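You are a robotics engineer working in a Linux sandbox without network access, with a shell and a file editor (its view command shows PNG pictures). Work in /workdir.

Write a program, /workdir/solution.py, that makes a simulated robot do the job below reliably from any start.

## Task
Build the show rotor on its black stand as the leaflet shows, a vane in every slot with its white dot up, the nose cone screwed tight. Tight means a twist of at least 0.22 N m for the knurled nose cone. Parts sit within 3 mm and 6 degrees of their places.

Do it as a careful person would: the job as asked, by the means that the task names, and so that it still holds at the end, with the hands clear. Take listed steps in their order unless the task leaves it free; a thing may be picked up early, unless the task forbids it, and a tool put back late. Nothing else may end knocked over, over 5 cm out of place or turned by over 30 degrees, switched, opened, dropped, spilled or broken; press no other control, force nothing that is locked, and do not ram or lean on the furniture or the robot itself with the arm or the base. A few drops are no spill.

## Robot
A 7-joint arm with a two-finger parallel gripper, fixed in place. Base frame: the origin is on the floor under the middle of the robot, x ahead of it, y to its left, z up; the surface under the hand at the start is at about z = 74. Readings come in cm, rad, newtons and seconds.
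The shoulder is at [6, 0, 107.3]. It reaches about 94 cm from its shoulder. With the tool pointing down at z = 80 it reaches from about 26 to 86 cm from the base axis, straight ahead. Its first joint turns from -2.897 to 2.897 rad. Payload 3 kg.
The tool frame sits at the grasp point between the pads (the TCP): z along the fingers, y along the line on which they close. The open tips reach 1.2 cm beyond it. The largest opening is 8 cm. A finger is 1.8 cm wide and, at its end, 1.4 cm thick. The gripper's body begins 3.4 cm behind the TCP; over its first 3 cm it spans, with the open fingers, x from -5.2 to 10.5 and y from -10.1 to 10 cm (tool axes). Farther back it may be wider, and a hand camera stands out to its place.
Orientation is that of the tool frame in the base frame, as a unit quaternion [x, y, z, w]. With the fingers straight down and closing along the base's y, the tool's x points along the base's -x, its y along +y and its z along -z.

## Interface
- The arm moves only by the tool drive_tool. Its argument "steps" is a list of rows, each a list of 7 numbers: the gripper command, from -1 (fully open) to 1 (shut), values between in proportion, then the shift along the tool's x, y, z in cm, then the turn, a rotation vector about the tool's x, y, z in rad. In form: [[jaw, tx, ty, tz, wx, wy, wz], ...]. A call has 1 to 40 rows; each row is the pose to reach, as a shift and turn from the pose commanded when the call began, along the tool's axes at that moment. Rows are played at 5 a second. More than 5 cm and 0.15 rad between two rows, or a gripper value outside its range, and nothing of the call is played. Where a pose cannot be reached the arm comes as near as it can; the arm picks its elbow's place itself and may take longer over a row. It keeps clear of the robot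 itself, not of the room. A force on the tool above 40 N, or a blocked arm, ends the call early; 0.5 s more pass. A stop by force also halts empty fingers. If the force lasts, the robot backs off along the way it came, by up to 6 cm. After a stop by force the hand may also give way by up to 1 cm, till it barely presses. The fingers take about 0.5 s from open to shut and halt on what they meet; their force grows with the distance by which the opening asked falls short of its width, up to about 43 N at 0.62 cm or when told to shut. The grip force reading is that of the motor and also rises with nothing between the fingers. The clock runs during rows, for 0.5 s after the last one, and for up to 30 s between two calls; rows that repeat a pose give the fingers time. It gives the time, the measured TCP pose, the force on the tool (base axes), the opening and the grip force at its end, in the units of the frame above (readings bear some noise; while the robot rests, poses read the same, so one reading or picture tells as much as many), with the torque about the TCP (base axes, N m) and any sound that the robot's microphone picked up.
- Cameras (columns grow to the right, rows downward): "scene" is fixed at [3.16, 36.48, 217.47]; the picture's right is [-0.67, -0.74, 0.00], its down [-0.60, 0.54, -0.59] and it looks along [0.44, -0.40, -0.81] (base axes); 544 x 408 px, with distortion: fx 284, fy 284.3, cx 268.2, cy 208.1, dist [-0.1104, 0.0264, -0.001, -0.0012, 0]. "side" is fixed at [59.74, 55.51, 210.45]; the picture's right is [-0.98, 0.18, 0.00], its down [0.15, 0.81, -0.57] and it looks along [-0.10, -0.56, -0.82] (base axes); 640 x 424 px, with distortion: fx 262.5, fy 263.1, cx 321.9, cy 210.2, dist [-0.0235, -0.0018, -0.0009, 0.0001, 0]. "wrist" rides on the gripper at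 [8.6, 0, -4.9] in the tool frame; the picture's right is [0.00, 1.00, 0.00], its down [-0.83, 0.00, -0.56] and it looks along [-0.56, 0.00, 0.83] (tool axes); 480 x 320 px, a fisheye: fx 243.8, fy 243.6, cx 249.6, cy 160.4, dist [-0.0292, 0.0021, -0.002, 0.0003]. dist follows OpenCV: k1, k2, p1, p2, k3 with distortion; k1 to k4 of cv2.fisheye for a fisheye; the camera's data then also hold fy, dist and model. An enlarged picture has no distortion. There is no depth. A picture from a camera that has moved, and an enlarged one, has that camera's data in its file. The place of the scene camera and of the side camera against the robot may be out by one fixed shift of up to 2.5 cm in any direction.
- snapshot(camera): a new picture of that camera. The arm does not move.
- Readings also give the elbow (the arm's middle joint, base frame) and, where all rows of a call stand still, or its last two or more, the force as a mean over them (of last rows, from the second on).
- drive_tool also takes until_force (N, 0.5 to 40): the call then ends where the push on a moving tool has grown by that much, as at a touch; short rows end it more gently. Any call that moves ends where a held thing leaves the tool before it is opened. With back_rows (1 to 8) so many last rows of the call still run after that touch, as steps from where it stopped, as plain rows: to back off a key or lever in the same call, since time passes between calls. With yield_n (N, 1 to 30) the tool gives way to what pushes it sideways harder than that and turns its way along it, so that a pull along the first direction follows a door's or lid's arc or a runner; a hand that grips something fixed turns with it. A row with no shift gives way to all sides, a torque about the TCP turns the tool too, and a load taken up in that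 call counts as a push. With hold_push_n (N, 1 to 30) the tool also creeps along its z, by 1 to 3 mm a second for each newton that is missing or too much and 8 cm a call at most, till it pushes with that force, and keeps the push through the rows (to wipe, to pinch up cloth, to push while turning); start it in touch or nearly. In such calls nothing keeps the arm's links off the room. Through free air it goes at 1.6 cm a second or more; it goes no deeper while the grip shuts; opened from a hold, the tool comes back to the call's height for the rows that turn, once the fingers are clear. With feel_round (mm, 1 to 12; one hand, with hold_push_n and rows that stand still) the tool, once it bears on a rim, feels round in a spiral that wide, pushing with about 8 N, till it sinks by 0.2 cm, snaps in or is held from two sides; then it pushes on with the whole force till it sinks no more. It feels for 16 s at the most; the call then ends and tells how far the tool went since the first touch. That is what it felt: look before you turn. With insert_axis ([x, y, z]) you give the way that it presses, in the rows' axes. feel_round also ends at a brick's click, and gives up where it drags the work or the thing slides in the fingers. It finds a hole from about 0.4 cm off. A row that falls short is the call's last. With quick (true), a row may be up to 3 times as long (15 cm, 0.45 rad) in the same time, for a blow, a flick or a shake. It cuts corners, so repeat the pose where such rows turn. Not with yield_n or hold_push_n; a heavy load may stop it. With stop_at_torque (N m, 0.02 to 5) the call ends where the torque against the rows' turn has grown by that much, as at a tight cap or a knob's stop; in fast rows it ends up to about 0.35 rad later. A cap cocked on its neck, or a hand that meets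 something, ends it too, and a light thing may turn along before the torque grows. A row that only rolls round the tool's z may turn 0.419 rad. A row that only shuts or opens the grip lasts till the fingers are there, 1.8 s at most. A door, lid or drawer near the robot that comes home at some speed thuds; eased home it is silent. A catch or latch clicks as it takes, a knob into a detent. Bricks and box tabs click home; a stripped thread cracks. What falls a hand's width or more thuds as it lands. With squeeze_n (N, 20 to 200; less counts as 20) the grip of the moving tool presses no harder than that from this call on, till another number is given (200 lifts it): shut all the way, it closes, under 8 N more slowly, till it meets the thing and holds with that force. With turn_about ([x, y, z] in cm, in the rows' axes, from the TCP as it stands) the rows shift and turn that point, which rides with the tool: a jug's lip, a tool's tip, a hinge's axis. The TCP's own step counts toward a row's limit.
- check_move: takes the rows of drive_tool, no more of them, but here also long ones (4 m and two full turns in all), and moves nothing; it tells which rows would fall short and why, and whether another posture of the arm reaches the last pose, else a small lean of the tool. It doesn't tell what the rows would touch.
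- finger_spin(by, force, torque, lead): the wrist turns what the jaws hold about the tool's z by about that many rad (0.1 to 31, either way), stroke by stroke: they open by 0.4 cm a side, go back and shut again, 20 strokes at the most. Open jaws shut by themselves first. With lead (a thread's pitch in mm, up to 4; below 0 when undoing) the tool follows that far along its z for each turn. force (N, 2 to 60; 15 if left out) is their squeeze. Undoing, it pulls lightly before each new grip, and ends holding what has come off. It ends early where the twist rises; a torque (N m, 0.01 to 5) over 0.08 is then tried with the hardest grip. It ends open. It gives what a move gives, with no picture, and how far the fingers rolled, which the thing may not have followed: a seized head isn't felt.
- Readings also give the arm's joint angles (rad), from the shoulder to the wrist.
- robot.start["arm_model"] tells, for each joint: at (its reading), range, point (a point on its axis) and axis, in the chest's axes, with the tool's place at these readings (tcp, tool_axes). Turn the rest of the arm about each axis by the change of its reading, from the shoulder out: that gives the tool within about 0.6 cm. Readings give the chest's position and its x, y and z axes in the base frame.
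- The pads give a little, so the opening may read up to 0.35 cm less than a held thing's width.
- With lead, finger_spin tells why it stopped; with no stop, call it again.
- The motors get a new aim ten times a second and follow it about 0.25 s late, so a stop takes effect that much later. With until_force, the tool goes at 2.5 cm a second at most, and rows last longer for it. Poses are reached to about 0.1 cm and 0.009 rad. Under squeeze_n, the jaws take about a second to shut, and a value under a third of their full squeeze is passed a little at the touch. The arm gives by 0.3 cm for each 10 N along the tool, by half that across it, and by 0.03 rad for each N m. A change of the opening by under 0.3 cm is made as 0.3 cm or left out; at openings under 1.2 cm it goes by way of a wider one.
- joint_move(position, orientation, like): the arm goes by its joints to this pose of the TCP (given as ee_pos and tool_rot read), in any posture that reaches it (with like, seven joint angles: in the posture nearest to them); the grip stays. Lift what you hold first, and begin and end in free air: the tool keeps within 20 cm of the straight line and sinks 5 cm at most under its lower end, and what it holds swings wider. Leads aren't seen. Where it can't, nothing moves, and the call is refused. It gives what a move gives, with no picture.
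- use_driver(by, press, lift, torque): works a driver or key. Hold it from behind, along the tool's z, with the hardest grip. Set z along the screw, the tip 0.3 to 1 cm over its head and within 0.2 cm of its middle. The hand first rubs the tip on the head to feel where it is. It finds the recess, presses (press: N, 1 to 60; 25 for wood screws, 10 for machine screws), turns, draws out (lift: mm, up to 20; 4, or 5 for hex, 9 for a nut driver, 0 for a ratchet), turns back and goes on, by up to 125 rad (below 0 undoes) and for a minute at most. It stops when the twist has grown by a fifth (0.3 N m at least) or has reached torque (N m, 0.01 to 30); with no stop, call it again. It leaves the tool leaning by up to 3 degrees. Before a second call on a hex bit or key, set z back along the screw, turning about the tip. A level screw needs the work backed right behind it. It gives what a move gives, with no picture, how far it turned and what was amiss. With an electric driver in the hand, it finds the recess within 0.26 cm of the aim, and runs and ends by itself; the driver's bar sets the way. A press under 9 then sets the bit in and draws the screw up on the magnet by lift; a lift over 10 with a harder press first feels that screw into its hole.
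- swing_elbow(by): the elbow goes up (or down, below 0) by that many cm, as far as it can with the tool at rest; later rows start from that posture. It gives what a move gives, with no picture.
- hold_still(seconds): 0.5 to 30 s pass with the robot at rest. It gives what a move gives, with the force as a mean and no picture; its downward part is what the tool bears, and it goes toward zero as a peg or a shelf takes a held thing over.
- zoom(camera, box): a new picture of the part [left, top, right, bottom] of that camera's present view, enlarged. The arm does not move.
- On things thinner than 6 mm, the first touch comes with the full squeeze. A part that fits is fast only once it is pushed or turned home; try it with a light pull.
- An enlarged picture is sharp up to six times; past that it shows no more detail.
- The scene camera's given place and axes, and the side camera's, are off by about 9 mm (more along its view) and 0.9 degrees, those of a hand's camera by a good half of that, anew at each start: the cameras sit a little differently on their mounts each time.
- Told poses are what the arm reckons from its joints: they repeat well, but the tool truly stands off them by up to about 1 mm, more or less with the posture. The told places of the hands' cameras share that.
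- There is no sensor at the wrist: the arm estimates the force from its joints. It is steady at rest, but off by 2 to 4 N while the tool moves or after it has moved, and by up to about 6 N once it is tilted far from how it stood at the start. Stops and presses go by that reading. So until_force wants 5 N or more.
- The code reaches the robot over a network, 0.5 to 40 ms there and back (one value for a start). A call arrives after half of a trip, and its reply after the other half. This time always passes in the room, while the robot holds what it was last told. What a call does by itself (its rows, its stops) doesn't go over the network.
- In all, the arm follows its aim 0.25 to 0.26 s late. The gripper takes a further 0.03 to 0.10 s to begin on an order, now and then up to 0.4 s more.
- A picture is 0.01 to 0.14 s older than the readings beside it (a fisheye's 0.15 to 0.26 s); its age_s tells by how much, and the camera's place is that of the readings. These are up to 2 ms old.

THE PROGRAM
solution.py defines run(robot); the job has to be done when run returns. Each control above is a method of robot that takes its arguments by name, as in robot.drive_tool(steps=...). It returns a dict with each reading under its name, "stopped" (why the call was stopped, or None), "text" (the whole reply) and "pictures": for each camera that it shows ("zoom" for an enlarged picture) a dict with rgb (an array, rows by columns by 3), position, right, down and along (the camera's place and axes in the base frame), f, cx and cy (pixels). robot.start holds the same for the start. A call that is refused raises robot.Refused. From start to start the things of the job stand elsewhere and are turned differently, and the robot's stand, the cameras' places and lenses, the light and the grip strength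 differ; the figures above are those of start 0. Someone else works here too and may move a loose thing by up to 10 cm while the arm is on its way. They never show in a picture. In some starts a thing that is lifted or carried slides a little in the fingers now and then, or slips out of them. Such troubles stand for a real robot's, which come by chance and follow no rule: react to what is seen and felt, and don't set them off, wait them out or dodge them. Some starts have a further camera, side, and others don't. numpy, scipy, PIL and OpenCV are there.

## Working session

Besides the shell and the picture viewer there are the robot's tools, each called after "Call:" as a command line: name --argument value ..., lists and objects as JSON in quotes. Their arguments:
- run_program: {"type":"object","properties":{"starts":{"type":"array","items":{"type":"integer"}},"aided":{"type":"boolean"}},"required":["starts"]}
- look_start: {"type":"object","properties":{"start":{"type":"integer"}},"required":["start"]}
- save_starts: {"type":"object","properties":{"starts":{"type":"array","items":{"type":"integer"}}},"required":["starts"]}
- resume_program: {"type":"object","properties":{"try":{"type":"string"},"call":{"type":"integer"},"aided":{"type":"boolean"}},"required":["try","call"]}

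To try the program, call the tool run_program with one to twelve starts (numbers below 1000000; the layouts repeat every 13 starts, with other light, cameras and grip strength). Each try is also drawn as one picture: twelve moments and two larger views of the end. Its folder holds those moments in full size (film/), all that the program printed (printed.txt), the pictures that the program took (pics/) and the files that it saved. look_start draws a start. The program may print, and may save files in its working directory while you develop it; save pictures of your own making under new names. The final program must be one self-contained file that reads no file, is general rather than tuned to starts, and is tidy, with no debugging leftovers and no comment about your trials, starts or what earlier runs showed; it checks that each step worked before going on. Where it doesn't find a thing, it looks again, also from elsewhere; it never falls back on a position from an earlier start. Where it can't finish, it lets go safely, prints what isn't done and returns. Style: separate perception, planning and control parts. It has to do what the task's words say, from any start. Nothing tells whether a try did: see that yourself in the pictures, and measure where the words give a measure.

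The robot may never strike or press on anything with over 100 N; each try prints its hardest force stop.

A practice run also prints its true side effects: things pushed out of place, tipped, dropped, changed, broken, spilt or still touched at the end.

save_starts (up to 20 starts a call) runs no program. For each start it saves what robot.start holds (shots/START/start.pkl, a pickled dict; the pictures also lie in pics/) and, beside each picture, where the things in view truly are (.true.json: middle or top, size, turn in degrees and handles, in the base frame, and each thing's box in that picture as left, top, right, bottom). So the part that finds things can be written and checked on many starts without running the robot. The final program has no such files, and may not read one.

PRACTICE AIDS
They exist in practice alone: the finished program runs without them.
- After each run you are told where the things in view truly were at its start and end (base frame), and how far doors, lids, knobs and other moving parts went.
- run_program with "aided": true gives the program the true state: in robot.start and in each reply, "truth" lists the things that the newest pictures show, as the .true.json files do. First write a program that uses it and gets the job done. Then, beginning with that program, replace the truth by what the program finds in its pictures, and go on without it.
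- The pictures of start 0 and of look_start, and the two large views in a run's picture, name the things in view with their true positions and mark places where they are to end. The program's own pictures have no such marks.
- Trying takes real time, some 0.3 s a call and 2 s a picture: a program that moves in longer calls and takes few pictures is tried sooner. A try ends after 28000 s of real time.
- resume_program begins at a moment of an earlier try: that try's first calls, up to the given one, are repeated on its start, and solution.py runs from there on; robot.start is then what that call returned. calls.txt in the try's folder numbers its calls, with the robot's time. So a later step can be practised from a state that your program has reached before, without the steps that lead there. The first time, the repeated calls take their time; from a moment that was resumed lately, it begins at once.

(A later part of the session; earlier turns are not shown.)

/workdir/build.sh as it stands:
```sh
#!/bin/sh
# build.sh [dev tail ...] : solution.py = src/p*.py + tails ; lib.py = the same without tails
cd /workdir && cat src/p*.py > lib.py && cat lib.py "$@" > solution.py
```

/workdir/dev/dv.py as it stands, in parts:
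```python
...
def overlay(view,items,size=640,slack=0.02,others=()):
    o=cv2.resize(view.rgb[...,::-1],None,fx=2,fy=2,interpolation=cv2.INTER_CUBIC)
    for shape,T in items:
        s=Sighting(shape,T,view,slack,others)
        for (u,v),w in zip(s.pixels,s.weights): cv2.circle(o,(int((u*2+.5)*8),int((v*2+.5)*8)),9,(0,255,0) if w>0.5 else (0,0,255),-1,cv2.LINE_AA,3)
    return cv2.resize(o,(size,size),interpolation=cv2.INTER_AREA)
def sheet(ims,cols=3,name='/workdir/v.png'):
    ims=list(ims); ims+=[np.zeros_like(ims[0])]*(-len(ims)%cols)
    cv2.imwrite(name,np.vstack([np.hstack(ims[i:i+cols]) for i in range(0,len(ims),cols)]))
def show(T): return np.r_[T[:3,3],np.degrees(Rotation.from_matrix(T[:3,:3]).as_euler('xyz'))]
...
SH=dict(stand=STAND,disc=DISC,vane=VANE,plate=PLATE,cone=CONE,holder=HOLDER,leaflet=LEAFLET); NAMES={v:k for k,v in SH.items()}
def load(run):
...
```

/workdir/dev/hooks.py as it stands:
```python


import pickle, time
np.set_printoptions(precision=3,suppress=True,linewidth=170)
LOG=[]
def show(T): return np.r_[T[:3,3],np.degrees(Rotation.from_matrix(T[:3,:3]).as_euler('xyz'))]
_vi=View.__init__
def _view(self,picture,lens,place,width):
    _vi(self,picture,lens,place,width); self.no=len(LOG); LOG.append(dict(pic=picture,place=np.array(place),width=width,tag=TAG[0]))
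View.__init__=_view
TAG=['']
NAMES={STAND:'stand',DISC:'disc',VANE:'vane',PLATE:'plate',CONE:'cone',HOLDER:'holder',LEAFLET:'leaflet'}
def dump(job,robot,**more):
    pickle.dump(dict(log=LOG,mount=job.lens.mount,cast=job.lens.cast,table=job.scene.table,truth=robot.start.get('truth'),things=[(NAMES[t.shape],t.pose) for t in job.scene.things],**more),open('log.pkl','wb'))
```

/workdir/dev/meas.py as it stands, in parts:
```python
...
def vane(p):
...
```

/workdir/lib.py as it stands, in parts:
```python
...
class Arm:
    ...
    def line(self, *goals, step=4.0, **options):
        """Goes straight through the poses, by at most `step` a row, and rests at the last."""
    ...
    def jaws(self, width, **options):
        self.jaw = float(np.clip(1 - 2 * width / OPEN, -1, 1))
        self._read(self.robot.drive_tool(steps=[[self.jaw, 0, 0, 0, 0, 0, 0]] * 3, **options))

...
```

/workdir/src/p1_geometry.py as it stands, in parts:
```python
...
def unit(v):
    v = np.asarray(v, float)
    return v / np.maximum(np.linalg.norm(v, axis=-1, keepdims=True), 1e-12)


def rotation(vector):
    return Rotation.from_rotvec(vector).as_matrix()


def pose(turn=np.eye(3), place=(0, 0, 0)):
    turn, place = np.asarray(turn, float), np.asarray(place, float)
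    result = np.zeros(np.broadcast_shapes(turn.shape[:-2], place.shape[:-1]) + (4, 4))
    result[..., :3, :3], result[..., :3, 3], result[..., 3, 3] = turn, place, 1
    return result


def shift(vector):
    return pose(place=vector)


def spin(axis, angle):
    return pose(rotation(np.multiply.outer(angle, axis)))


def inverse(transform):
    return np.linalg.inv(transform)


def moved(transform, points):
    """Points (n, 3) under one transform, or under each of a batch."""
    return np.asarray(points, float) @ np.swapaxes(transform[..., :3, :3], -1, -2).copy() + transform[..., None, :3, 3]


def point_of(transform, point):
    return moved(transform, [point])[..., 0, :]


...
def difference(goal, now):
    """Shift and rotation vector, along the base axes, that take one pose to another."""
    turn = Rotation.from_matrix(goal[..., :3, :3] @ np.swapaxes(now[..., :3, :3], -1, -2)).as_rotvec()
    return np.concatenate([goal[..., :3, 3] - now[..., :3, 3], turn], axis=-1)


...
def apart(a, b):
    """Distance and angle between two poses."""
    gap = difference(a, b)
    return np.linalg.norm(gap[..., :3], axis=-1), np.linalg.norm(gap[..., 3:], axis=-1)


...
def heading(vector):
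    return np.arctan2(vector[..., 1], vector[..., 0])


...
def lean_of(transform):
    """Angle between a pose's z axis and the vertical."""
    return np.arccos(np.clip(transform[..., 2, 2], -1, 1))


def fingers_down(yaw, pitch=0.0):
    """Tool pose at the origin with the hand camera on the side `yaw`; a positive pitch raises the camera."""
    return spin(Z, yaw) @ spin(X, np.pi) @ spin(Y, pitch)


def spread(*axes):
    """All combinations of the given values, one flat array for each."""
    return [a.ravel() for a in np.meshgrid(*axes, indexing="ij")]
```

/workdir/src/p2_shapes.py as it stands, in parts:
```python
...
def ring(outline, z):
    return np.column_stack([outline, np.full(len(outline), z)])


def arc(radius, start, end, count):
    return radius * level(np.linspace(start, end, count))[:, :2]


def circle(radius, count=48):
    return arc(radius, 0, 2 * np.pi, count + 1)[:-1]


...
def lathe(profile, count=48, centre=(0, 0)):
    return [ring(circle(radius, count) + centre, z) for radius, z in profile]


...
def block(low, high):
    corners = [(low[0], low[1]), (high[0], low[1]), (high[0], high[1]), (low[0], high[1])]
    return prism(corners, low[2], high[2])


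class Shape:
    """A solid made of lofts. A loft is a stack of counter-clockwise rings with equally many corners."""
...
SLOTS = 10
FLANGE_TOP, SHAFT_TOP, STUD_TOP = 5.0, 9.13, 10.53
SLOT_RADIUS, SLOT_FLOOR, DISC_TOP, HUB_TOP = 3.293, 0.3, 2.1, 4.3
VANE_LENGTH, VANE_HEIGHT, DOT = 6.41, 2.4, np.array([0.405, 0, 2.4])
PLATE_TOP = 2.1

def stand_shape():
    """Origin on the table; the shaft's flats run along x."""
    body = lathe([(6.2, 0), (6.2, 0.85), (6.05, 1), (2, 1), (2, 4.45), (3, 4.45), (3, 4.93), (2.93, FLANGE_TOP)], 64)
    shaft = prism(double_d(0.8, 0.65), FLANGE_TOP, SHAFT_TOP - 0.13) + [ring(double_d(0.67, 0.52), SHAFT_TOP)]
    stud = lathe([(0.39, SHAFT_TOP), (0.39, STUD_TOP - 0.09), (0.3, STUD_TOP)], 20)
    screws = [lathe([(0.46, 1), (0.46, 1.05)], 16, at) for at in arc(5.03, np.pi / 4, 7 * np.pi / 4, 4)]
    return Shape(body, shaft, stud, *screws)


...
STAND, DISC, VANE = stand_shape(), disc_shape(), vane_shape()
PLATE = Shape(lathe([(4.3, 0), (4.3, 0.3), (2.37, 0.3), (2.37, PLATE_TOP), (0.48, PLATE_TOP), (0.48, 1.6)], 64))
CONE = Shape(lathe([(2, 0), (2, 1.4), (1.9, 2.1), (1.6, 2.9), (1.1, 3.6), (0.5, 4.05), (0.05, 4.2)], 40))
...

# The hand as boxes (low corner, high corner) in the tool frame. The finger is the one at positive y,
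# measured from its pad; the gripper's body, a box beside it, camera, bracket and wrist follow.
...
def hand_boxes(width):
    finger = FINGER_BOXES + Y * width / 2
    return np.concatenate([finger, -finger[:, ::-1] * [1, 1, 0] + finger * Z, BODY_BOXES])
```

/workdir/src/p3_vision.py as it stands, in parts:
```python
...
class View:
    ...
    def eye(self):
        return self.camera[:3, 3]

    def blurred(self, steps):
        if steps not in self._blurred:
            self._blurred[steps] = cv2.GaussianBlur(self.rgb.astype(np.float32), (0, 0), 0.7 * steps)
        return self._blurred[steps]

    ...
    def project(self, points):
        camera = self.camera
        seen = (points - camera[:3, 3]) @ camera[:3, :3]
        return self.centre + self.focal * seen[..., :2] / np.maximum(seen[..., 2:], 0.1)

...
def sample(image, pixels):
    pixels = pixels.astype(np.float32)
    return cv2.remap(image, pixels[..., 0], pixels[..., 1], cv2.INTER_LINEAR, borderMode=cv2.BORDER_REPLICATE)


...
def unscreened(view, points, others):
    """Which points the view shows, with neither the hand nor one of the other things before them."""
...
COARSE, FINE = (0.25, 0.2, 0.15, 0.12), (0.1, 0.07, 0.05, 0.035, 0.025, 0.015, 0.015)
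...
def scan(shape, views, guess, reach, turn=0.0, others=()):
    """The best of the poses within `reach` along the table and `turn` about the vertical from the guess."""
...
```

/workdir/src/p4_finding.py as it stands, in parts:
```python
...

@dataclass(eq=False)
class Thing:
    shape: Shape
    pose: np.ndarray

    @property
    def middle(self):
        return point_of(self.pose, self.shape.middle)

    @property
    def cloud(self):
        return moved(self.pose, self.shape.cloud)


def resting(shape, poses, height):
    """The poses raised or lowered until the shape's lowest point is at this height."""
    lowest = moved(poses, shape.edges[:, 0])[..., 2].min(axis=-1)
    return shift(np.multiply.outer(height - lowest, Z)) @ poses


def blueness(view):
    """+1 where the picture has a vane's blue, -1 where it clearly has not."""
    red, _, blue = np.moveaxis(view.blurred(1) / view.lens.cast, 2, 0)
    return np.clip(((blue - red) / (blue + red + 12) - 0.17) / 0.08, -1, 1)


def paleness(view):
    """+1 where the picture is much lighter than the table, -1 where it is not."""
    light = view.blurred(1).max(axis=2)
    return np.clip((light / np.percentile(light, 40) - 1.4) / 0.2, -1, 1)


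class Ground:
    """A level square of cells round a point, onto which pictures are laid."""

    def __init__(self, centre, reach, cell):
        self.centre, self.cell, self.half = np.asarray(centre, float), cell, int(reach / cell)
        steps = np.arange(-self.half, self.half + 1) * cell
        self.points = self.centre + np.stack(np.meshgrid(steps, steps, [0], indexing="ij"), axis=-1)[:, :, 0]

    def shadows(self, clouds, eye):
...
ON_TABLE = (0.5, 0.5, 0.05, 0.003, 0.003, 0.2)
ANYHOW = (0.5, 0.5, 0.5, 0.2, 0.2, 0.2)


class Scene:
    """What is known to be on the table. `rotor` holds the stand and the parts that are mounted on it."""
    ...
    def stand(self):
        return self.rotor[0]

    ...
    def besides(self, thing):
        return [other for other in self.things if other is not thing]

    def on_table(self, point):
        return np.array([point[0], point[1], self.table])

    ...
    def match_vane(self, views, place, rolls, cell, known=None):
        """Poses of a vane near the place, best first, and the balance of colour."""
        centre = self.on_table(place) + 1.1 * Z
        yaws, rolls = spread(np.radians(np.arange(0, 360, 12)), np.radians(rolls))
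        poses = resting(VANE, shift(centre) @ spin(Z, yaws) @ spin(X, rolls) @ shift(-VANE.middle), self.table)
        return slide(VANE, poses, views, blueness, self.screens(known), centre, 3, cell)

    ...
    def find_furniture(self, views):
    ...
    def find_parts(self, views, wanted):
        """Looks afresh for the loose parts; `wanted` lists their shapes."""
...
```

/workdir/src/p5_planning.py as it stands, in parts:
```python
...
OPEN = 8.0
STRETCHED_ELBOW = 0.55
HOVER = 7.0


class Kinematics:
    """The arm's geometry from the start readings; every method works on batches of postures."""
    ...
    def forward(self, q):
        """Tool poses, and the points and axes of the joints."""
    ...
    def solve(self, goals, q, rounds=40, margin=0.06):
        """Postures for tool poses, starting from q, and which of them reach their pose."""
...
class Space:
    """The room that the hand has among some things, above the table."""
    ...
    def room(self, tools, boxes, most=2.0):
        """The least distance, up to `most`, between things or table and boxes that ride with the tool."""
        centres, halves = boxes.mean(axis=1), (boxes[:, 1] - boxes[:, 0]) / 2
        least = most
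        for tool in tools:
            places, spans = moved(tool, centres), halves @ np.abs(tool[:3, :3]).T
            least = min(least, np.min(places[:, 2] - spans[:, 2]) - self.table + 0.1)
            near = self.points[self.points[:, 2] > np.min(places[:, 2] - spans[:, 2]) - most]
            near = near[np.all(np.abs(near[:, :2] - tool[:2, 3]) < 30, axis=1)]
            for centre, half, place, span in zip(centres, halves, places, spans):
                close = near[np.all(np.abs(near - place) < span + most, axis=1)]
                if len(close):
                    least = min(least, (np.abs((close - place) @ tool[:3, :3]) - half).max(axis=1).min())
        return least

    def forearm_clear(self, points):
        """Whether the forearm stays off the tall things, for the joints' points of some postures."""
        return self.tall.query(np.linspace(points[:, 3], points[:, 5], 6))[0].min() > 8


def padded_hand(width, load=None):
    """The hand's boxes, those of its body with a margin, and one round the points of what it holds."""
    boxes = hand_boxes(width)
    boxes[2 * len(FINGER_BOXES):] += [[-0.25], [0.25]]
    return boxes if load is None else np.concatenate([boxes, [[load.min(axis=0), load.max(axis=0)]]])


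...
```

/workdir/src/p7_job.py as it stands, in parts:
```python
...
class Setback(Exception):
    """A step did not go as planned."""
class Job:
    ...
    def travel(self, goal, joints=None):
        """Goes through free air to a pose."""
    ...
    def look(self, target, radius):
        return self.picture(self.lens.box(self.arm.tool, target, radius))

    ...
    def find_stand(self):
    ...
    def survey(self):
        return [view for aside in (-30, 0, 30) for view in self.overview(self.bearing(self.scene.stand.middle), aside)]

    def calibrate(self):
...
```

View /workdir/v.png

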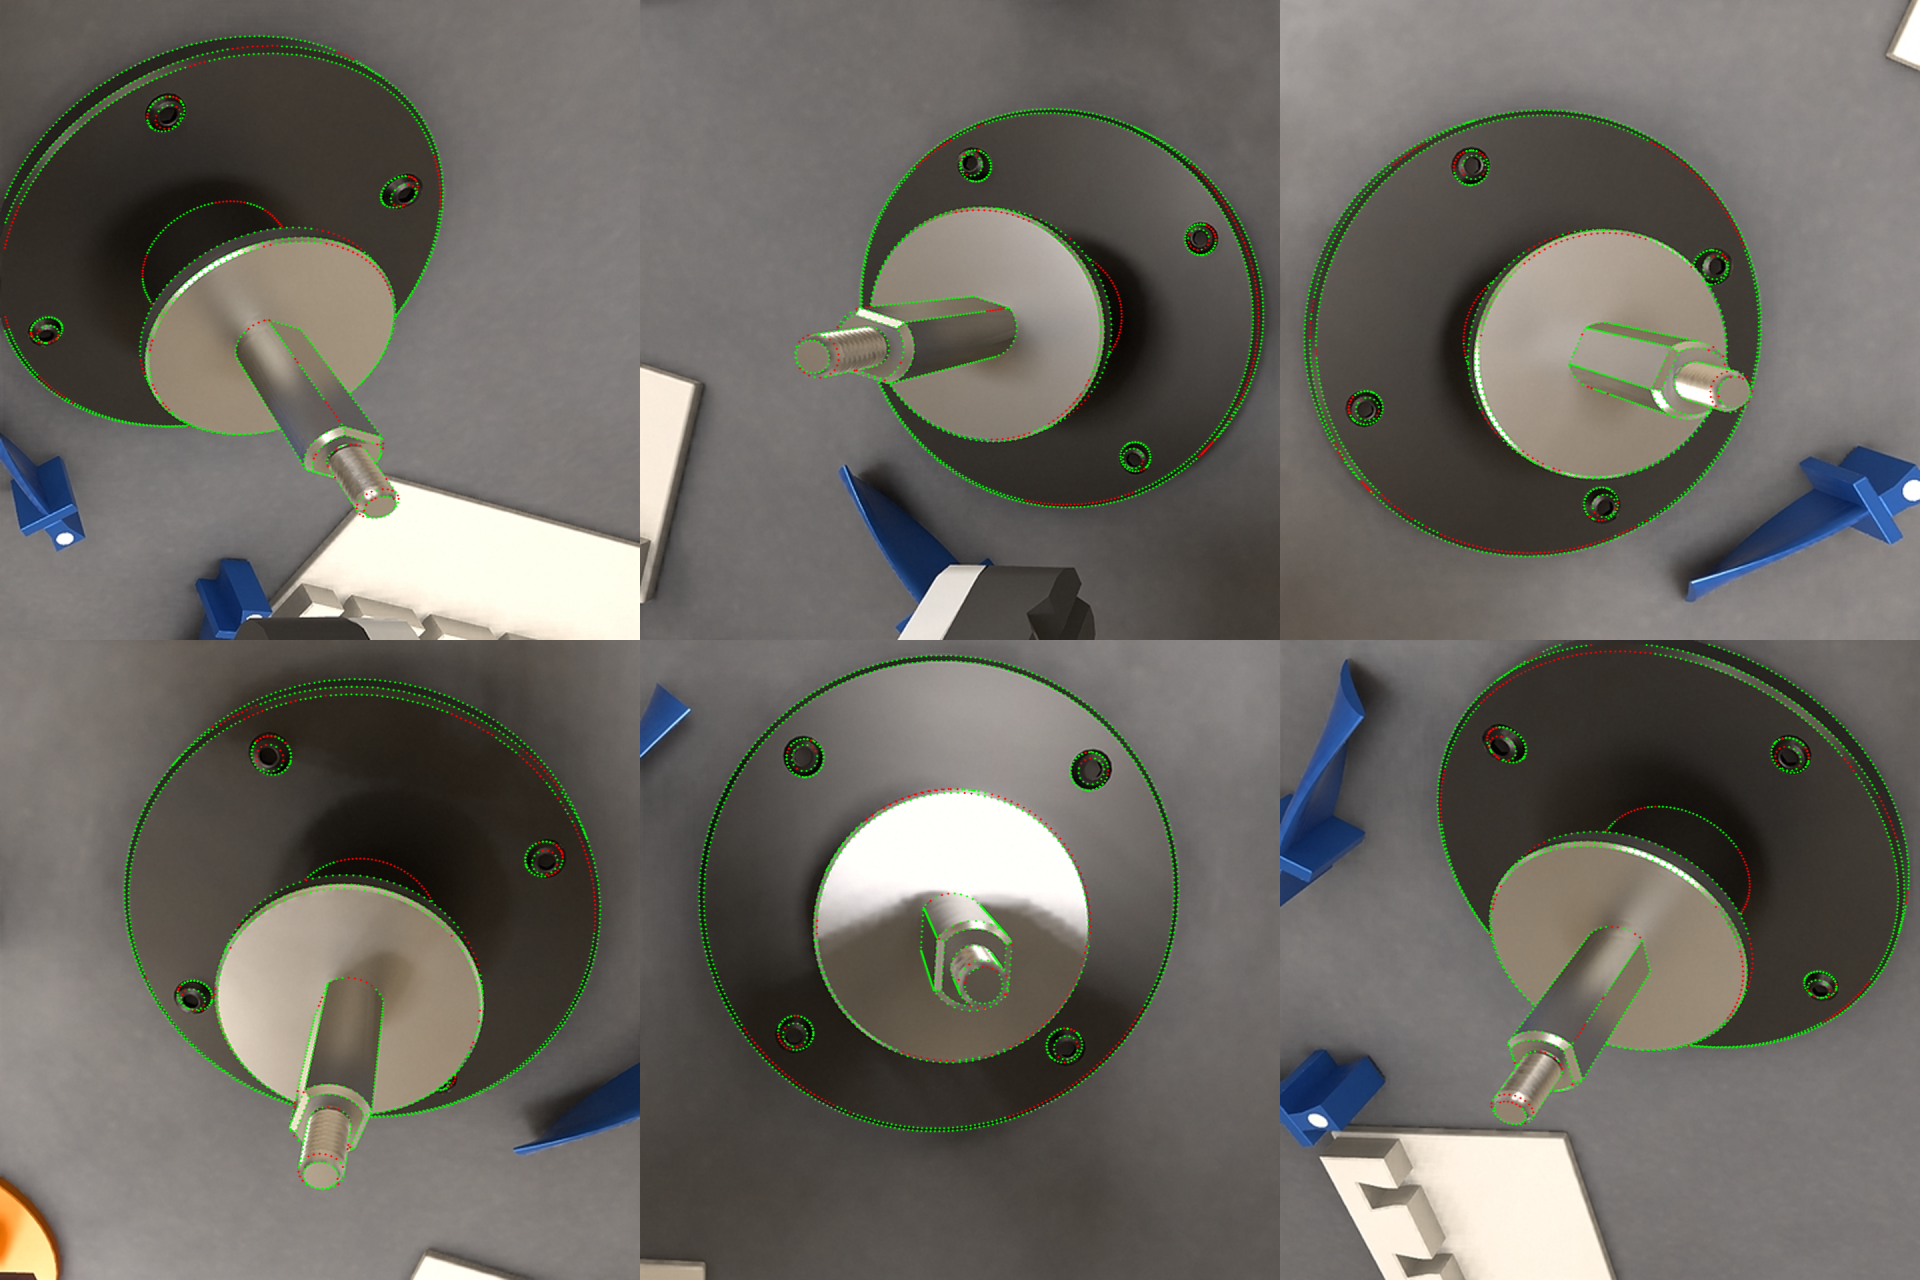

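```bash
cd /workdir && python3 - <<'EOF'
p='src/p2_shapes.py'; s=open(p).read()
a=s.index('PLATE = Shape'); b=s.index('# The hand as boxes')
s=s[:a]+'''PLATE = Shape(lathe([(4.4, 0), (4.4, 0.34), (4.37, 0.37), (2.4, 0.37), (2.4, 2.01), (2.36, PLATE_TOP),
                     (0.5, PLATE_TOP), (0.465, 2.02), (0.465, 1.63)], 64))
CONE = Shape(lathe([(2, 0), (2, 1.4), (1.9, 2.1), (1.6, 2.9), (1.1, 3.6), (0.5, 4.05), (0.05, 4.2)], 40))
HOLDER = Shape(block((-3.87, -9.2, 0), (3.87, 9.2, 0.38)), block((1.7, -9, 0.38), (3.8, 9, 1.36)), grain=0.35)
LEAFLET = Shape([block((0, -21, 0), (19.4, 21, 0))[0], block((13.1, -21, 26.6), (13.3, 21, 0))[0]], grain=0.8)

'''+s[b:]
s=s.replace("PLATE_TOP = 2.1","PLATE_TOP = 2.05")
s=s.replace("stud = lathe([(0.39, SHAFT_TOP), (0.39, STUD_TOP - 0.09), (0.3, STUD_TOP)], 20)","stud = lathe([(0.398, SHAFT_TOP), (0.398, STUD_TOP - 0.1), (0.3, STUD_TOP)], 20)")
s=s.replace("[lathe([(0.46, 1), (0.46, 1.05)], 16, at) for at in arc(5.03,","[lathe([(0.475, 1), (0.32, 1.2), (0.18, 1.2)], 16, at) for at in arc(5.04,")
open(p,'w').write(s)

p='src/p4_finding.py'; s=open(p).read()
s=s.replace('''class Ground:''','''def dot_evidence(view, vane, others=()):
    """+1 if the view shows the white dot where a vane at this pose has it, -1 if it shows none there, else 0."""
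    spots = moved(vane, DOT + ring(np.vstack([circle(0.12, 4), [(0.45, 0), (0.6, 0), (-0.33, 0.3), (-0.33, -0.3)]]), 0))
    if unit(view.eye - spots[0]) @ vane[:3, 2] < 0.25 or not unscreened(view, spots, others).all():
        return 0
    dot, around = np.median(sample(view.blurred(1), view.project(spots)[None])[0, :, 0].reshape(2, 4), axis=1)
    return 1 if dot > 1.1 * around + 12 else -int(around < 200)


class Ground:''')
s=s.rstrip('\n')+'''

    def near(self, thing, reach):
        """The other things that may stand before this one in a picture from close by."""
        return [other for other in self.besides(thing) if other.shape not in (HOLDER, LEAFLET)
                and np.linalg.norm(other.middle - thing.middle) < reach + other.shape.radius]

    def inspect(self, thing, view):
        """Measures a loose thing in a close view; tells whether it is about where it was thought to be."""
        shape, others = thing.shape, self.near(thing, 8)

        def tried(guess, reach, turn):
            found, support = fit(shape, [view], scan(shape, [view], guess, reach, turn, others),
                                 ANYHOW if shape is VANE else NEARLY_LEVEL, COARSE + FINE, others)
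            return found, support + (0.15 * (dot_evidence(view, found, others) - 1) if shape is VANE else 0)

        found, support = tried(thing.pose, 1.2, {VANE: 0.2, DISC: np.pi / SLOTS}.get(shape, 0))
        if shape is VANE and support < 0.62:
            poses, balance = self.match_vane([view], thing.middle, np.arange(-75, 91, 15), 0.15, thing)
            guesses = [turned for guess in distinct(poses, 3) for turned in (guess, guess @ TURNED_OVER)]
            results = [tried(guess, 0.4, 0.1) for guess in guesses if balance > 0.3]
            found, support = max(results + [(found, support)], key=lambda result: result[1])
        elif shape is DISC:
            turns = [fit(DISC, [view], found @ spin(Z, 2 * np.pi * k / SLOTS), NEARLY_LEVEL, FINE[-2:], others)
                     for k in range(SLOTS // 2)]
            found, support = max(turns, key=lambda result: result[1])
        if support > SURE[shape]:
            thing.pose = found
        return support > SURE[shape]


def distinct(poses, count):
    """The first few poses that are turned clearly apart."""
    chosen = []
    while len(poses) and len(chosen) < count:
        chosen.append(poses[0])
        poses = poses[apart(poses, poses[0])[1] > 0.4]
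    return chosen


def measure_held(shape, view, guesses, others):
    """The pose of the part in the fingers, or None if the view bears out none of the guesses."""
    found, support = fit(shape, [view], guesses[0], IN_HAND, COARSE[2:] + FINE, others)
    if support < 0.65:
        results = [fit(shape, [view], scan(shape, [view], guess, 0.8, 0.25 * (shape is not CONE), others), ANYHOW,
                       COARSE + FINE, others) for guess in guesses]
        found, support = max(results + [(found, support)], key=lambda result: result[1])
    return found if support > SURE[shape] else None


'''
s=s.replace('''ANYHOW = (0.5, 0.5, 0.5, 0.2, 0.2, 0.2)
''','''NEARLY_LEVEL = (0.5, 0.5, 0.1, 0.01, 0.01, 0.2)
IN_HAND = (0.2, 0.2, 0.2, 0.05, 0.05, 0.05)
ANYHOW = (0.5, 0.5, 0.5, 0.2, 0.2, 0.2)
SURE = {DISC: 0.5, VANE: 0.35, PLATE: 0.45, CONE: 0.35}
TURNED_OVER = shift(VANE_HEIGHT * Z) @ spin(X, np.pi)
''')
open(p,'w').write(s)

p='src/p5_planning.py'; s=open(p).read()
s+='''@dataclass
class Plan:
    """A pose for the tool with the arm's posture there, the jaws' opening, and what it costs."""
    tool: np.ndarray
    joints: np.ndarray
    width: float
    cost: float


def cheapest(kinematics, tools, costs, assess):
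    """The best plan among reachable tool poses. `assess(index, joints)` gives a plan with the further cost of
    one of them, or None; it is only asked about those that can still win."""
    best = None
    for chunk in np.array_split(np.argsort(costs, kind="stable"), 1 + len(costs) // 60):
        if best and costs[chunk[0]] >= best.cost:
            break
        postures, awkward = kinematics.postures(tools[chunk])
        for k in np.argsort(costs[chunk] + awkward):
            cost = costs[chunk[k]] + awkward[k]
            plan = assess(chunk[k], postures[k]) if cost < (best.cost if best else np.inf) else None
            if plan:
                plan.cost += cost
                best = plan if not best or plan.cost < best.cost else best
    return best


def tightness(room):
    """The cost of working with little room round the hand."""
    return np.interp(room, [0.12, 0.25, 0.5], [5, 1, 0]) if room > 0.12 else np.inf


def tip_drop(tools):
    """How far the fingertips reach below the tool's point when they are nearly shut."""
    return np.abs(tools[..., 2, :3]) @ (0.9, 1.6, 1.2)


def hub_grasps(thing, table):
    """Tool poses that take a round part across its hub, and their costs."""
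    yaw, pitch = spread(np.radians(np.arange(0, 360, 15)), np.radians([0, 12, -12, 24, 35, 45]))
    tools = fingers_down(yaw, pitch)
    above = {DISC: DISC_TOP, PLATE: 0.37, CONE: 0}[thing.shape] + 0.25 + tip_drop(tools)
    tools[:, :3, 3] = moved(thing.pose, np.outer(above, Z))
    return tools, 4 * np.abs(pitch), np.zeros(len(tools), bool)


def vane_grasps(vane, table):
    """Tool poses that take a vane by its blade, by its platform or lengthwise, their costs, and which of them
    are on the blade."""
    lean = lean_of(vane.pose)
    lying = 0.8 < lean < np.pi - 0.8
    rows = [(side, along, skew) for side in (np.pi, 0) for along in ((0.9,) if lying else (2.75, 4.0, 1.42))
            for skew in np.radians([0, 15, -15, 30, -30])]
    rows += [(side, VANE_LENGTH / 2, skew) for side in (np.pi / 2, -np.pi / 2) for skew in np.radians([0, 12, -12])]
    row, pitch, roll, raised = spread(np.arange(len(rows)), np.radians([12, 0, 24, 36, 48, -12, -24]),
                                      np.radians([0, 15, -15]), [0, 0.45])
    side, along, skew = np.array(rows)[row].T
    tools = fingers_down(heading(vane.pose[:3, 0]) + side + skew, pitch) @ spin(X, roll)
    places = moved(vane.pose, np.outer(along, X) + Z * VANE_HEIGHT / 2)
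    places[:, 2] = np.maximum(table, places[:, 2] - 1.2) + 0.25 + raised + tip_drop(tools)
    tools[:, :3, 3] = places
    lengthwise, on_blade = along == VANE_LENGTH / 2, (along == 2.75) | (along == 4.0)
    costs = 3 * np.abs(skew) * (1 + lengthwise) + 4 * np.abs(roll) + 2 * raised + 0.6 * (along == 4.0)
    if lean < 0.8:
        fit_to_mount = on_blade & (side == np.pi) & (pitch >= 0) & (pitch < 0.5)
        return tools, costs + np.abs(pitch - 0.2) + DETOUR * ~fit_to_mount + 0.5 * lengthwise, on_blade
    towards_dot = -tools[:, :3, 2] @ vane.pose[:3, 2] > 0.6 if lying else True
    turns_up = lengthwise & (pitch > 0.8) & towards_dot
    return tools, costs + DETOUR + (DETOUR + np.abs(pitch)) * ~turns_up, on_blade


def pinch(tool, thing, on_blade):
    """The tool centred on what lies between its fingers, and the width of that."""
    points = moved(inverse(tool), thing.cloud)
    if on_blade:
        along = tool[:3, :3].T @ thing.pose[:3, 0]
        root = points[(thing.shape.cloud[:, 0] < 1.61) & (points[:, 2] < 1.4), 0]
        slid = along * max(0, 1.12 + np.max(root * np.sign(along[0]), initial=-9)) / abs(along[0])
        tool, points = tool @ shift(slid), points - slid
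    across = points[(np.abs(points[:, 0]) < 1.0) & (points[:, 2] < 1.3), 1]
    if len(across) < 10:
        return tool, np.inf
    return tool @ shift(Y * (across.max() + across.min()) / 2), np.ptp(across)


def squared(shape, grip):
    """The pose in the tool frame that a part takes when the pads press it flat."""
    if shape is not VANE:
        return grip
    axis = grip[:3, np.abs(grip[1, :3]).argmax()]
    turn = np.cross(axis * np.sign(axis[1]), Y)
    return pose(rotation(unit(turn) * np.arcsin(np.linalg.norm(turn)))) @ grip


def fit_to_mount(shape, grip):
    """Whether a part that lies so in the fingers can be put in its place under the camera's eye."""
    tool = inverse(grip)
    pitch, roll = np.arcsin(tool[2, :2])
    if tool[2, 2] > -0.8 or pitch < -0.15:
        return False
    if shape is VANE:
        return tool[0, 0] < -0.8 and abs(roll) < 0.25 and 2.4 < tool[0, 3] < 4.8
    return shape is not CONE or (tool[2, 2] < -0.998 and np.linalg.norm(grip[:2, 3]) < 0.2)


def plan_seat(kinematics, space, shape, grip, seats, width):
    """The best of the tool poses that put a held part on one of its seats."""
    tools, boxes = seats @ inverse(grip), padded_hand(width + 1.0)
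    inward = heading(kinematics.shoulder - seats[0, :3, 3])

    def assess(k, joints):
        cost = tightness(space.room([tools[k], shift(2 * Z) @ tools[k]], boxes, 0.5))
        return Plan(tools[k], joints, width, cost) if np.isfinite(cost) else None

    return cheapest(kinematics, tools, 0.1 * (1 - np.cos(heading(tools[:, :3, 0]) - inward)), assess)


def plan_grasp(kinematics, space, thing, seats=None):
    """The best way to take a thing; one that lets it go straight to one of the seats costs less than DETOUR."""
    tools, costs, on_blade = (vane_grasps if thing.shape is VANE else hub_grasps)(thing, space.table)
    itself, inward = Space([thing], -np.inf), heading(kinematics.shoulder - thing.middle)

    def assess(k, joints):
        tool, span = pinch(tools[k], thing, on_blade[k])
        way = tool @ shift(np.outer([0, -1.5, -3.5, -HOVER], Z))
        options = []
        for width in np.clip([span + 1.3, span + 0.7], 1.5, OPEN) if span < OPEN - 0.6 else ():
            if itself.room(way[:1], hand_boxes(width), 0.1) > 0.08:
                options.append((tightness(space.room(way, padded_hand(width), 0.5)) + 0.3 * len(options), width))
        cost, width = min(options, default=(np.inf, 0))
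        if np.isinf(cost):
            return None
        postures, reached = kinematics.solve(way[[0, -1]], joints)
        if not reached.all() or not space.forearm_clear(kinematics.forward(postures)[1]):
            return None
        grip = squared(thing.shape, inverse(tool) @ thing.pose)
        if seats is not None and costs[k] < DETOUR and not (
                fit_to_mount(thing.shape, grip) and plan_seat(kinematics, space, thing.shape, grip, seats, span)):
            cost += DETOUR
        return Plan(tool, postures[1], width, cost)

    return cheapest(kinematics, tools, costs + 0.1 * (1 - np.cos(heading(tools[:, :3, 0]) - inward)), assess)


def free_spot(kinematics, scene, space):
    """A clear place on the table beside the stand, in easy reach."""
    spots = Ground(scene.on_table(scene.stand.middle), 27, 1.5).points.reshape(-1, 3)
    from_stand, from_arm = (np.linalg.norm((spots - at)[:, :2], axis=1) for at in (scene.stand.middle, kinematics.shoulder))
    clear = np.minimum(cKDTree(space.points[:, :2]).query(spots[:, :2])[0], from_stand - 11)
    merit = np.minimum(clear, 10) - 0.1 * from_stand - 0.5 * np.maximum(0, np.abs(from_arm - 48) - 10)
    return spots[np.where(from_stand < 27, merit, -np.inf).argmax()]


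def plan_rest(kinematics, space, shape, grip, spot, width):
    """The best tool pose that sets a held part down at the spot, upright if the grip allows."""
    rolls = [0, 90, -90, 180] if shape is VANE else [0]
    yaw, roll, tilt = spread(np.radians(np.arange(0, 360, 20)), np.radians(rolls), np.radians([0, 7, -7, 14, -14, 21, -21]))
    poses = resting(shape, shift(spot) @ spin(Z, yaw) @ spin(X, roll + tilt) @ shift(-shape.middle), space.table)
    tools, boxes = poses @ inverse(grip), padded_hand(min(width + 1.2, OPEN))
    away = heading(spot - kinematics.shoulder)
    costs = 4 * np.abs(roll) + 8 * np.abs(tilt) + 0.3 * (1 - np.cos(yaw - away)) * (shape is VANE)
    keep = tools[:, 2, 2] < -0.55
    tools, costs = tools[keep], costs[keep]

    def assess(k, joints):
        for drop in (0, 0.2, 0.4):
            tool = shift(drop * Z) @ tools[k]
            if space.room([tool, tool @ shift(-HOVER * Z)], boxes, 0.5) > 0.15:
                return Plan(tool, joints, width, 2 * drop)
        return None

    return cheapest(kinematics, tools, costs, assess) if keep.any() else None


'''
s=s.replace("HOVER = 7.0\n","HOVER = 7.0\nDETOUR = 4.0\n")
s=s.replace("fit_to_mount = on_blade &","direct = on_blade &").replace("DETOUR * ~fit_to_mount","DETOUR * ~direct")
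open(p,'w').write(s)

p='src/p7_job.py'; s=open(p).read()
s=s.rstrip('\n')+'''

    def seats(self, shape):
        """The poses in which a part of this shape is mounted next."""
        if shape is DISC:
            return self.scene.stand.pose @ shift(FLANGE_TOP * Z) @ spin(Z, np.array([0, np.pi]))
        disc = self.scene.rotor[1].pose
        if shape is VANE:
            slot = len(self.scene.rotor) - 2
            return disc[None] @ spin(Z, 2 * np.pi * slot / SLOTS) @ shift((SLOT_RADIUS + 0.045, 0, SLOT_FLOOR))
        height = SLOT_FLOOR + VANE_HEIGHT + PLATE_TOP * (shape is CONE)
        return disc @ shift(height * Z) @ spin(Z, np.radians(np.arange(0, 360, 15)))

    def pick(self, thing, seats):
        """Takes a loose thing and measures how it lies in the fingers."""
        arm, space = self.arm, self.space(thing)
        plan = plan_grasp(self.kinematics, space, thing, seats)
        for _ in range(3):
            if plan is None:
                raise Setback("there is no way to take a part")
            arm.jaws(plan.width)
            self.travel(plan.tool @ shift(-HOVER * Z), plan.joints)
            if not self.scene.inspect(thing, self.look(thing.middle, thing.shape.radius + 0.8)):
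                raise Setback("a part is not where it was")
            before, plan = plan, plan_grasp(self.kinematics, space, thing, seats)
            if plan and apart(plan.tool, before.tool)[1] < 0.45 and np.abs(plan.joints - before.joints).max() < 0.7:
                break
        else:
            raise Setback("a part's pose is unclear")
        if abs(plan.width - arm.width) > 0.3:
            arm.jaws(plan.width)
        arm.line(plan.tool @ shift(-HOVER * Z), plan.tool @ shift(-3 * Z))
        if not arm.line(plan.tool, step=0.6, until_force=9):
            arm.line(plan.tool @ shift(-HOVER * Z))
            raise Setback("the fingers met something")
        arm.jaws(0)
        grip = inverse(arm.tool) @ thing.pose
        arm.line(shift(HOVER * Z) @ arm.aim, step=2)
        self.held, self.grip = thing, squared(thing.shape, grip)
        self.check_grip([self.grip, grip])

    def check_grip(self, guesses=None, radius=None):
        """Measures the held part afresh; gives the view."""
        shape = self.held.shape
        view = self.look(point_of(self.arm.tool @ self.grip, shape.middle), radius or shape.radius + 0.5)
        self.held.pose = view.tool @ self.grip
        found = measure_held(shape, view, view.tool @ np.array(guesses or [self.grip]), self.scene.near(self.held, 6))
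        if found is None or self.arm.width < 0.1:
            raise Setback("the part is not in the fingers")
        self.held.pose, self.grip = found, inverse(view.tool) @ found
        return view

    def let_go(self):
        arm = self.arm
        self.held.pose = arm.tool @ self.grip
        arm.jaws(min(OPEN, max(1.8, arm.width + 1.2)))
        self.held = None
        arm.line(arm.aim @ shift(-HOVER * Z), step=2)

    def set_down(self):
        """Puts the held part on a free spot."""
        thing, space = self.held, self.space(self.held)
        spot = free_spot(self.kinematics, self.scene, space)
        plan = plan_rest(self.kinematics, space, thing.shape, self.grip, spot, self.arm.width)
        if plan is None:
            raise Setback("there is no way to set a part down")
        self.travel(shift(4 * Z) @ plan.tool, plan.joints)
        self.arm.line(shift(0.02 * Z) @ plan.tool, step=0.5, until_force=7)
        self.let_go()

    def line_up(self, plan, clear):
        """Brings the held part to `clear` above its seat, by what the camera sees of it and of the rotor."""
        arm, thing, rotor = self.arm, self.held, self.scene.rotor
        base = rotor[0 if thing.shape is DISC else 1]
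        seat, seen = inverse(base.pose) @ plan.tool @ self.grip, base.pose
        self.travel(shift((clear + 3) * Z) @ plan.tool, plan.joints)
        goal = shift(clear * Z) @ plan.tool
        for _ in range(4):
            arm.line(goal, step=1.5)
            view = self.check_grip(radius=5.0)
            others = [other for other in rotor if other is not base] + [thing]
            seen, support = fit(base.shape, [view], seen, ON_STAND, FINE, others)
            wanted = shift(clear * Z) @ seen @ seat
            goal = wanted @ inverse(thing.pose) @ arm.aim
            distance, angle = apart(wanted, thing.pose)
            if distance < 0.12 and angle < 0.03:
                return goal
        raise Setback("a part does not line up")


ON_STAND = (0.05, 0.05, 0.05, 0.002, 0.002, 0.02)
'''
open(p,'w').write(s)
EOF
cat >> dev/hooks.py <<'EOF'
import traceback
def _wrap(cls,name,fmt):
    f=getattr(cls,name)
    def g(self,*a,**k):
        r=f(self,*a,**k); m=fmt(self,r,a,k)
        if m: print(m)
        return r
    setattr(cls,name,g)
_fit=fit; FITS=[]
def fit(shape,views,guess,freedom,slacks,others=()):
    r=_fit(shape,views,guess,freedom,slacks,others); FITS.append((NAMES[shape],[v.no for v in views],guess,r[0],r[1],freedom)); return r
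def last(name,n=1): return ' '.join('%.2f'%f[4] for f in FITS if f[0]==name and f[1]==[len(LOG)-1])
_wrap(Scene,'inspect',lambda s,r,a,k:f' #{a[1].no} inspect {NAMES[a[0].shape]} {r} {show(a[0].pose).round(2)} sup {last(NAMES[a[0].shape])}')
_wrap(Job,'check_grip',lambda s,r,a,k:f' #{r.no} tool-in-part {show(inverse(s.grip)@spin(X,np.pi)).round(2)} w {s.arm.width} sup {last(NAMES[s.held.shape])}')
_wrap(Arm,'line',lambda s,r,a,k:(not r or k.get('until_force') or k.get('hold_push_n')) and f'  line {r} {s.reply["stopped"]} off {difference(s.tool,a[-1]).round(3)} F {s.force} T {s.reply["torque"]}')
EOF
cat > dev/tail_e1.py <<'EOF'
def run(robot):
    j=Job(robot); sc=j.scene; arm=j.arm
    try:
        TAG[0]='first'; j.find_stand(); TAG[0]='survey'; V=j.survey(); j.lens.balance(V)
        sc.find_furniture(V); TAG[0]='cal'; sup=j.calibrate(); print('cal %.2f'%sup,show(sc.stand.pose))
        sc.find_furniture(V); sc.find_parts(V,[DISC,PLATE,CONE]+[VANE]*10); print(''.join(NAMES[t.shape][0] for t in sc.things))
        for shape in [DISC,VANE,VANE,VANE]:
            TAG[0]=NAMES[shape]
            th=min([t for t in sc.loose if t.shape is shape],key=lambda t:np.linalg.norm(t.middle-sc.stand.middle))
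            seats=j.seats(shape); j.pick(th,seats)
            if not fit_to_mount(shape,j.grip):
                print('detour'); j.set_down(); j.pick(th,seats)
            plan=plan_seat(j.kinematics,j.space(th),shape,j.grip,seats,arm.width)
            clear={DISC:6.0,VANE:2.15}[shape]
            goal=j.line_up(plan,clear); print(' base',show(FITS[-1][3]),FITS[-1][4],'corr',difference(goal,arm.aim))
            arm.line(goal,shift(-(clear+0.1)*Z)@goal,step=0.4,until_force=10)
            j.check_grip(radius=5); print(' part',show(th.pose),'rel seat',show(inverse(plan.tool@j.grip)@th.pose) if 0 else '', show(inverse(sc.rotor[0].pose)@th.pose))
            j.let_go(); v=j.look(sc.stand.middle+2*Z,7)
            th.pose,sup=fit(shape,[v],th.pose,IN_HAND,COARSE+FINE,sc.rotor); sc.loose.remove(th); sc.rotor.append(th)
            if shape is VANE:
                d,s2=fit(DISC,[v],sc.rotor[1].pose,ON_STAND,FINE,[t for t in sc.rotor if t.shape is not DISC]); print(' after',show(inverse(d@spin(Z,np.pi/5*(len(sc.rotor)-3)))@th.pose),sup,s2)
            else: print(' after',show(inverse(sc.stand.pose)@th.pose),sup)
    except Setback: traceback.print_exc(limit=-2,file=__import__('sys').stdout)
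    finally: dump(j,robot,fits=FITS)
EOF
./build.sh dev/hooks.py dev/tail_e1.py
cat > dev/t14.py <<'EOF'
from dv import *
D,L=load('008'); K=Kinematics(pickle.load(open('shots/5/start.pkl','rb'))); sc=Scene(); sc.table=D['table']
th=[Thing(SH[n],T) for n,T in D['things']]; sc.rotor=th[:1]; sc.loose=th[1:14]; sc.furniture=th[14:]
disc=sc.stand.pose@shift(5*Z)
for t in sc.loose:
    seats={DISC:disc@spin(Z,np.array([0,np.pi])),VANE:(disc@shift((3.34,0,.3)))[None]}.get(t.shape,disc@shift(5*Z)@spin(Z,np.arange(6.)))
    t0=time.time(); sp=Space(sc.besides(t),sc.table); p=plan_grasp(K,sp,t,seats); 
    print(NAMES[t.shape],show(t.pose).round(1),'%.2f'%(time.time()-t0),p and (show(inverse(t.pose)@p.tool@spin(X,np.pi)).round(2),round(p.width,2),round(p.cost,2)))
t0=time.time();spot=free_spot(K,sc,sp); print(spot,plan_rest(K,sp,t.shape,inverse(p.tool)@t.pose,spot,4),time.time()-t0)
EOF
python3 dev/t14.py
```

```text
vane [74.2  7.6 74.   0.   0.  96. ] 3.42 (array([   3.06,    0.14,    2.39,   15.  ,  -12.  , -180.  ]), np.float64(2.19), np.float64(2.08))
vane [ 74.9   0.5  74.    0.    0.  -96. ] 0.75 (array([   3.34,   -0.11,    1.61,   -0.  ,  -12.  , -165.  ]), np.float64(2.57), np.float64(1.8))
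vane [55.  50.4 74.   0.   0.   0. ] 0.31 (array([  3.  ,  -0.06,   1.61,  -0.  , -12.  , 180.  ]), np.float64(1.88), np.float64(0.66))
vane [69.1 24.2 74.   0.   0.  12. ] 1.40 (array([  4.  ,  -0.13,   1.61,  -0.  , -12.  , 180.  ]), np.float64(2.1), np.float64(1.21))
vane [  67.7   16.4   74.     0.     0.  -120. ] 9.17 (array([  3.08,   0.2 ,   2.22,  15.  ,   0.  , 165.  ]), np.float64(2.54), np.float64(4.35))
vane [56.4 59.  74.   0.   0.  36. ] 0.21 (array([  2.75,  -0.17,   2.23, -15.  ,   0.  , 180.  ]), np.float64(1.83), np.float64(2.51))
vane [  66.6  -19.9   74.     0.     0.  -168. ] 0.23 (array([  3.  ,  -0.06,   1.61,  -0.  , -12.  , 180.  ]), np.float64(1.88), np.float64(1.25))
vane [ 48.   11.4  74.    0.    0.  180. ] 0.24 (array([  3.  ,  -0.06,   1.61,  -0.  , -12.  , 180.  ]), np.float64(1.88), np.float64(0.9))
vane [ 69.3 -17.6  74.    0.    0.  -36. ] 0.17 (array([  3.  ,  -0.06,   1.61,  -0.  , -12.  , 180.  ]), np.float64(1.88), np.float64(0.62))
vane [ 54.6 -12.4  74.    0.    0.    0. ] 0.25 (array([  3.  ,  -0.06,   1.61,  -0.  , -12.  , 180.  ]), np.float64(1.88), np.float64(0.62))
plate [48.  -1.  74.   0.   0.   0.3] 0.13 (array([ -0.  ,  -0.  ,   1.82,   0.01,   0.  , 179.69]), np.float64(6.1), np.float64(0.0))
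disc [35.7 23.  74.   0.   0.  11.4] 0.13 (array([  -0.  ,    0.  ,    3.55,    0.03,   -0.01, -146.37]), np.float64(5.08), np.float64(0.06))
cone [ 46.5 -11.7  74.   -0.    0.    1. ] 1.80 (array([ -0.  ,  -0.  ,   1.45,  -0.  ,   0.  , 164.02]), np.float64(5.3), np.float64(0.65))
[48.488 35.549 74.029] Plan(tool=array([[ 0.719,  0.695, -0.   , 48.488],
       [ 0.695, -0.719, -0.   , 35.549],
       [-0.   ,  0.   , -1.   , 75.479],
       [ 0.   ,  0.   ,  0.   ,  1.   ]]), joints=array([ 0.696,  0.598,  0.001,  2.162, -0.001,  0.381, -3.213]), width=4, cost=np.float64(0.00016562880182048262)) 0.07949090003967285
```

```bash
cd /workdir && python3 - <<'EOF'
p='src/p5_planning.py'; s=open(p).read()
s=s.replace("least = min(least, np.min(places[:, 2] - spans[:, 2]) - self.table + 0.1)","least = min(least, 2.5 * (np.min(places[:, 2] - spans[:, 2]) - self.table))")
open(p,'w').write(s)
EOF
./build.sh dev/hooks.py dev/tail_e1.py
```

```text
(no output)
```

Call:
run_program --starts '[5]'

```text
start 5: the program ran to its end; ended at 127 s after 61 calls; force stops 0; side effects: none; picture: runs/009_start5/film.png
truly, at the start (base frame, cm): slotted rotor disc middle [35.7, 22.9, 76.1], turned -97.0 degrees; locking plate middle [48.1, -1.0, 75.0], turned 118.0 degrees; rotor vane middle [72.1, 24.9, 75.2], turned 12.0 degrees; rotor vane middle [58.1, 50.4, 75.2], turned 0.0 degrees; rotor vane middle [73.8, 10.7, 75.2], turned 99.0 degrees; rotor vane middle [44.9, 11.4, 75.2], turned -180.0 degrees; rotor vane middle [59.1, 60.8, 75.2], turned 35.0 degrees; rotor vane middle [63.3, -20.8, 75.2], turned -166.0 degrees; rotor vane middle [57.6, -12.4, 75.2], turned 0.0 degrees; rotor vane middle [74.7, -2.6, 75.2], turned -100.0 degrees; rotor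 vane middle [66.2, 13.7, 75.2], turned -124.0 degrees; rotor vane middle [72.0, -19.6, 75.2], turned -34.0 degrees; knurled nose cone middle [46.1, -11.6, 76.1], turned -172.0 degrees; vane holder middle [67.4, -4.0, 74.7], turned -90.0 degrees
truly, at the end (base frame, cm): slotted rotor disc middle [57.5, 16.0, 81.1], turned -89.0 degrees; locking plate middle [48.1, -1.0, 75.0], turned 118.0 degrees; rotor vane middle [72.1, 24.9, 75.2], turned 12.0 degrees; rotor vane middle [58.1, 50.4, 75.2], turned 0.0 degrees; rotor vane middle [73.8, 10.7, 75.2], turned 99.0 degrees; rotor vane middle [44.9, 11.4, 75.2], turned -180.0 degrees; rotor vane middle [59.1, 60.8, 75.2], turned 35.0 degrees; rotor vane middle [63.3, -20.8, 75.2], turned -166.0 degrees; rotor vane middle [57.6, -12.4, 75.2], turned 0.0 degrees; rotor vane middle [74.7, -2.6, 75.2], turned -100.0 degrees; rotor vane middle [46.4, 37.9, 75.5], turned -34.0 degrees; rotor vane middle [72.0, -19.6, 75.2], turned -34.0 degrees; knurled nose cone middle [46.1, -11.6, 76.1], turned -172.0 degrees; vane holder middle [67.4, 36.0, 74.7], turned -90.0 degrees; vane holder middle [67.4, -4.0, 74.7], turned -90.0 degrees
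cal 0.82 [57.488 16.06  73.982  0.026 -0.075 90.333]
svvvvvvvvvvpdclhh
 #12 inspect disc True [35.72 22.98 74.01  0.03 -0.06 83.32] sup 0.81 0.81 0.82 0.84 0.81 0.81
  line True None off [ 0.02  -0.011  0.004 -0.002 -0.001  0.   ] F [ 0.5 -0.1  1.3] T [0.02, 0.03, 0.08]
 #13 tool-in-part [ -0.     0.02   3.56   0.13  -0.03 141.87] w 3.76 sup 0.82
 #14 tool-in-part [ -0.01   0.02   3.56   0.1   -0.09 141.91] w 3.76 sup 0.81
 base [57.488 16.059 73.964  0.04  -0.08  90.778] 0.7664334727691909 corr [-0.016  0.021  0.001 -0.003 -0.005  0.006]
  line True None off [ 0.043 -0.008  0.12   0.003  0.001  0.003] F [-0.2 -1.8 -0.4] T [0.19, 0.12, 0.03]
 #15 tool-in-part [ -0.     0.02   3.55   0.17  -0.07 141.93] w 3.76 sup 0.84
 part [57.522 16.071 79.006 -0.061 -0.121 90.805] rel seat  [ 0.017 -0.032  5.024 -0.086 -0.046  0.472]
 after [0.032 0.001 4.945 0.056 0.022 0.519] 0.8593106406470598
 #17 inspect vane True [  68.04   16.41   74.      0.86    1.11 -124.02] sup 0.70
  line True None off [-0.043 -0.     0.006  0.005 -0.001  0.002] F [ 1.3 -1.   0.4] T [0.08, -0.09, -0.11]
 #18 tool-in-part [  3.19  -0.07   1.74   0.38 -23.86 -89.54] w 6.36 sup 0.76
detour
Traceback (most recent call last):
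  File "solution.py", line 1336, in set_down
    self.travel(shift(4 * Z) @ plan.tool, plan.joints)
    ~~~~~~~~~~~^^^^^^^^^^^^^^^^^^^^^^^^^^^^^^^^^^^^^^^
  File "solution.py", line 1231, in travel
    raise Setback(f"the arm did not arrive ({self.arm.reply['stopped']})")
<run_path>.Setback: the arm did not arrive (the held thing left the tool; the commanded pose is now the measured one)
```

```bash
cd /workdir && wc -l src/*; cat > dev/pv.py <<'EOF'
"""pv.py RUN no... : pictures with the best fits drawn"""
from dv import *
D,L=load(sys.argv[1]); ims=[]; nos=sys.argv[2:]
for n in nos:
    raw=n.endswith('r'); n=int(n.rstrip('r')); v=L[n]; best={}
    for f in D.get('fits',[]):
        if f[1]==[v.no%len(L)] and f[4]>best.get(f[0],(0,))[0]: best[f[0]]=(f[4],f[3])
    o=overlay(v,[] if raw else [(SH[k],b[1]) for k,b in best.items()],size=560 if len(nos)<=6 else 440)
    cv2.putText(o,f'{v.no} '+' '.join(f'{k} {b[0]:.2f}' for k,b in best.items()),(5,18),0,.55,(0,255,255),2); ims.append(o)
sheet(ims,min(len(ims),3 if len(nos)<=6 else 4))
EOF
python3 dev/pv.py 009 12 14 15 16 17 18; tail -8 runs/009_start5/calls.txt | cut -c1-220
```

```text
  112 src/p1_geometry.py
  191 src/p2_shapes.py
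  235 src/p3_vision.py
  286 src/p4_finding.py
  301 src/p5_planning.py
   68 src/p6_control.py
  167 src/p7_job.py
 1360 total
54 100.1 s zoom
55 118.5 s drive_tool
56 120.4 s drive_tool
57 121.8 s drive_tool
58 123.3 s drive_tool
59 123.3 s zoom
60 125.0 s drive_tool
61 127.3 s joint_move
```

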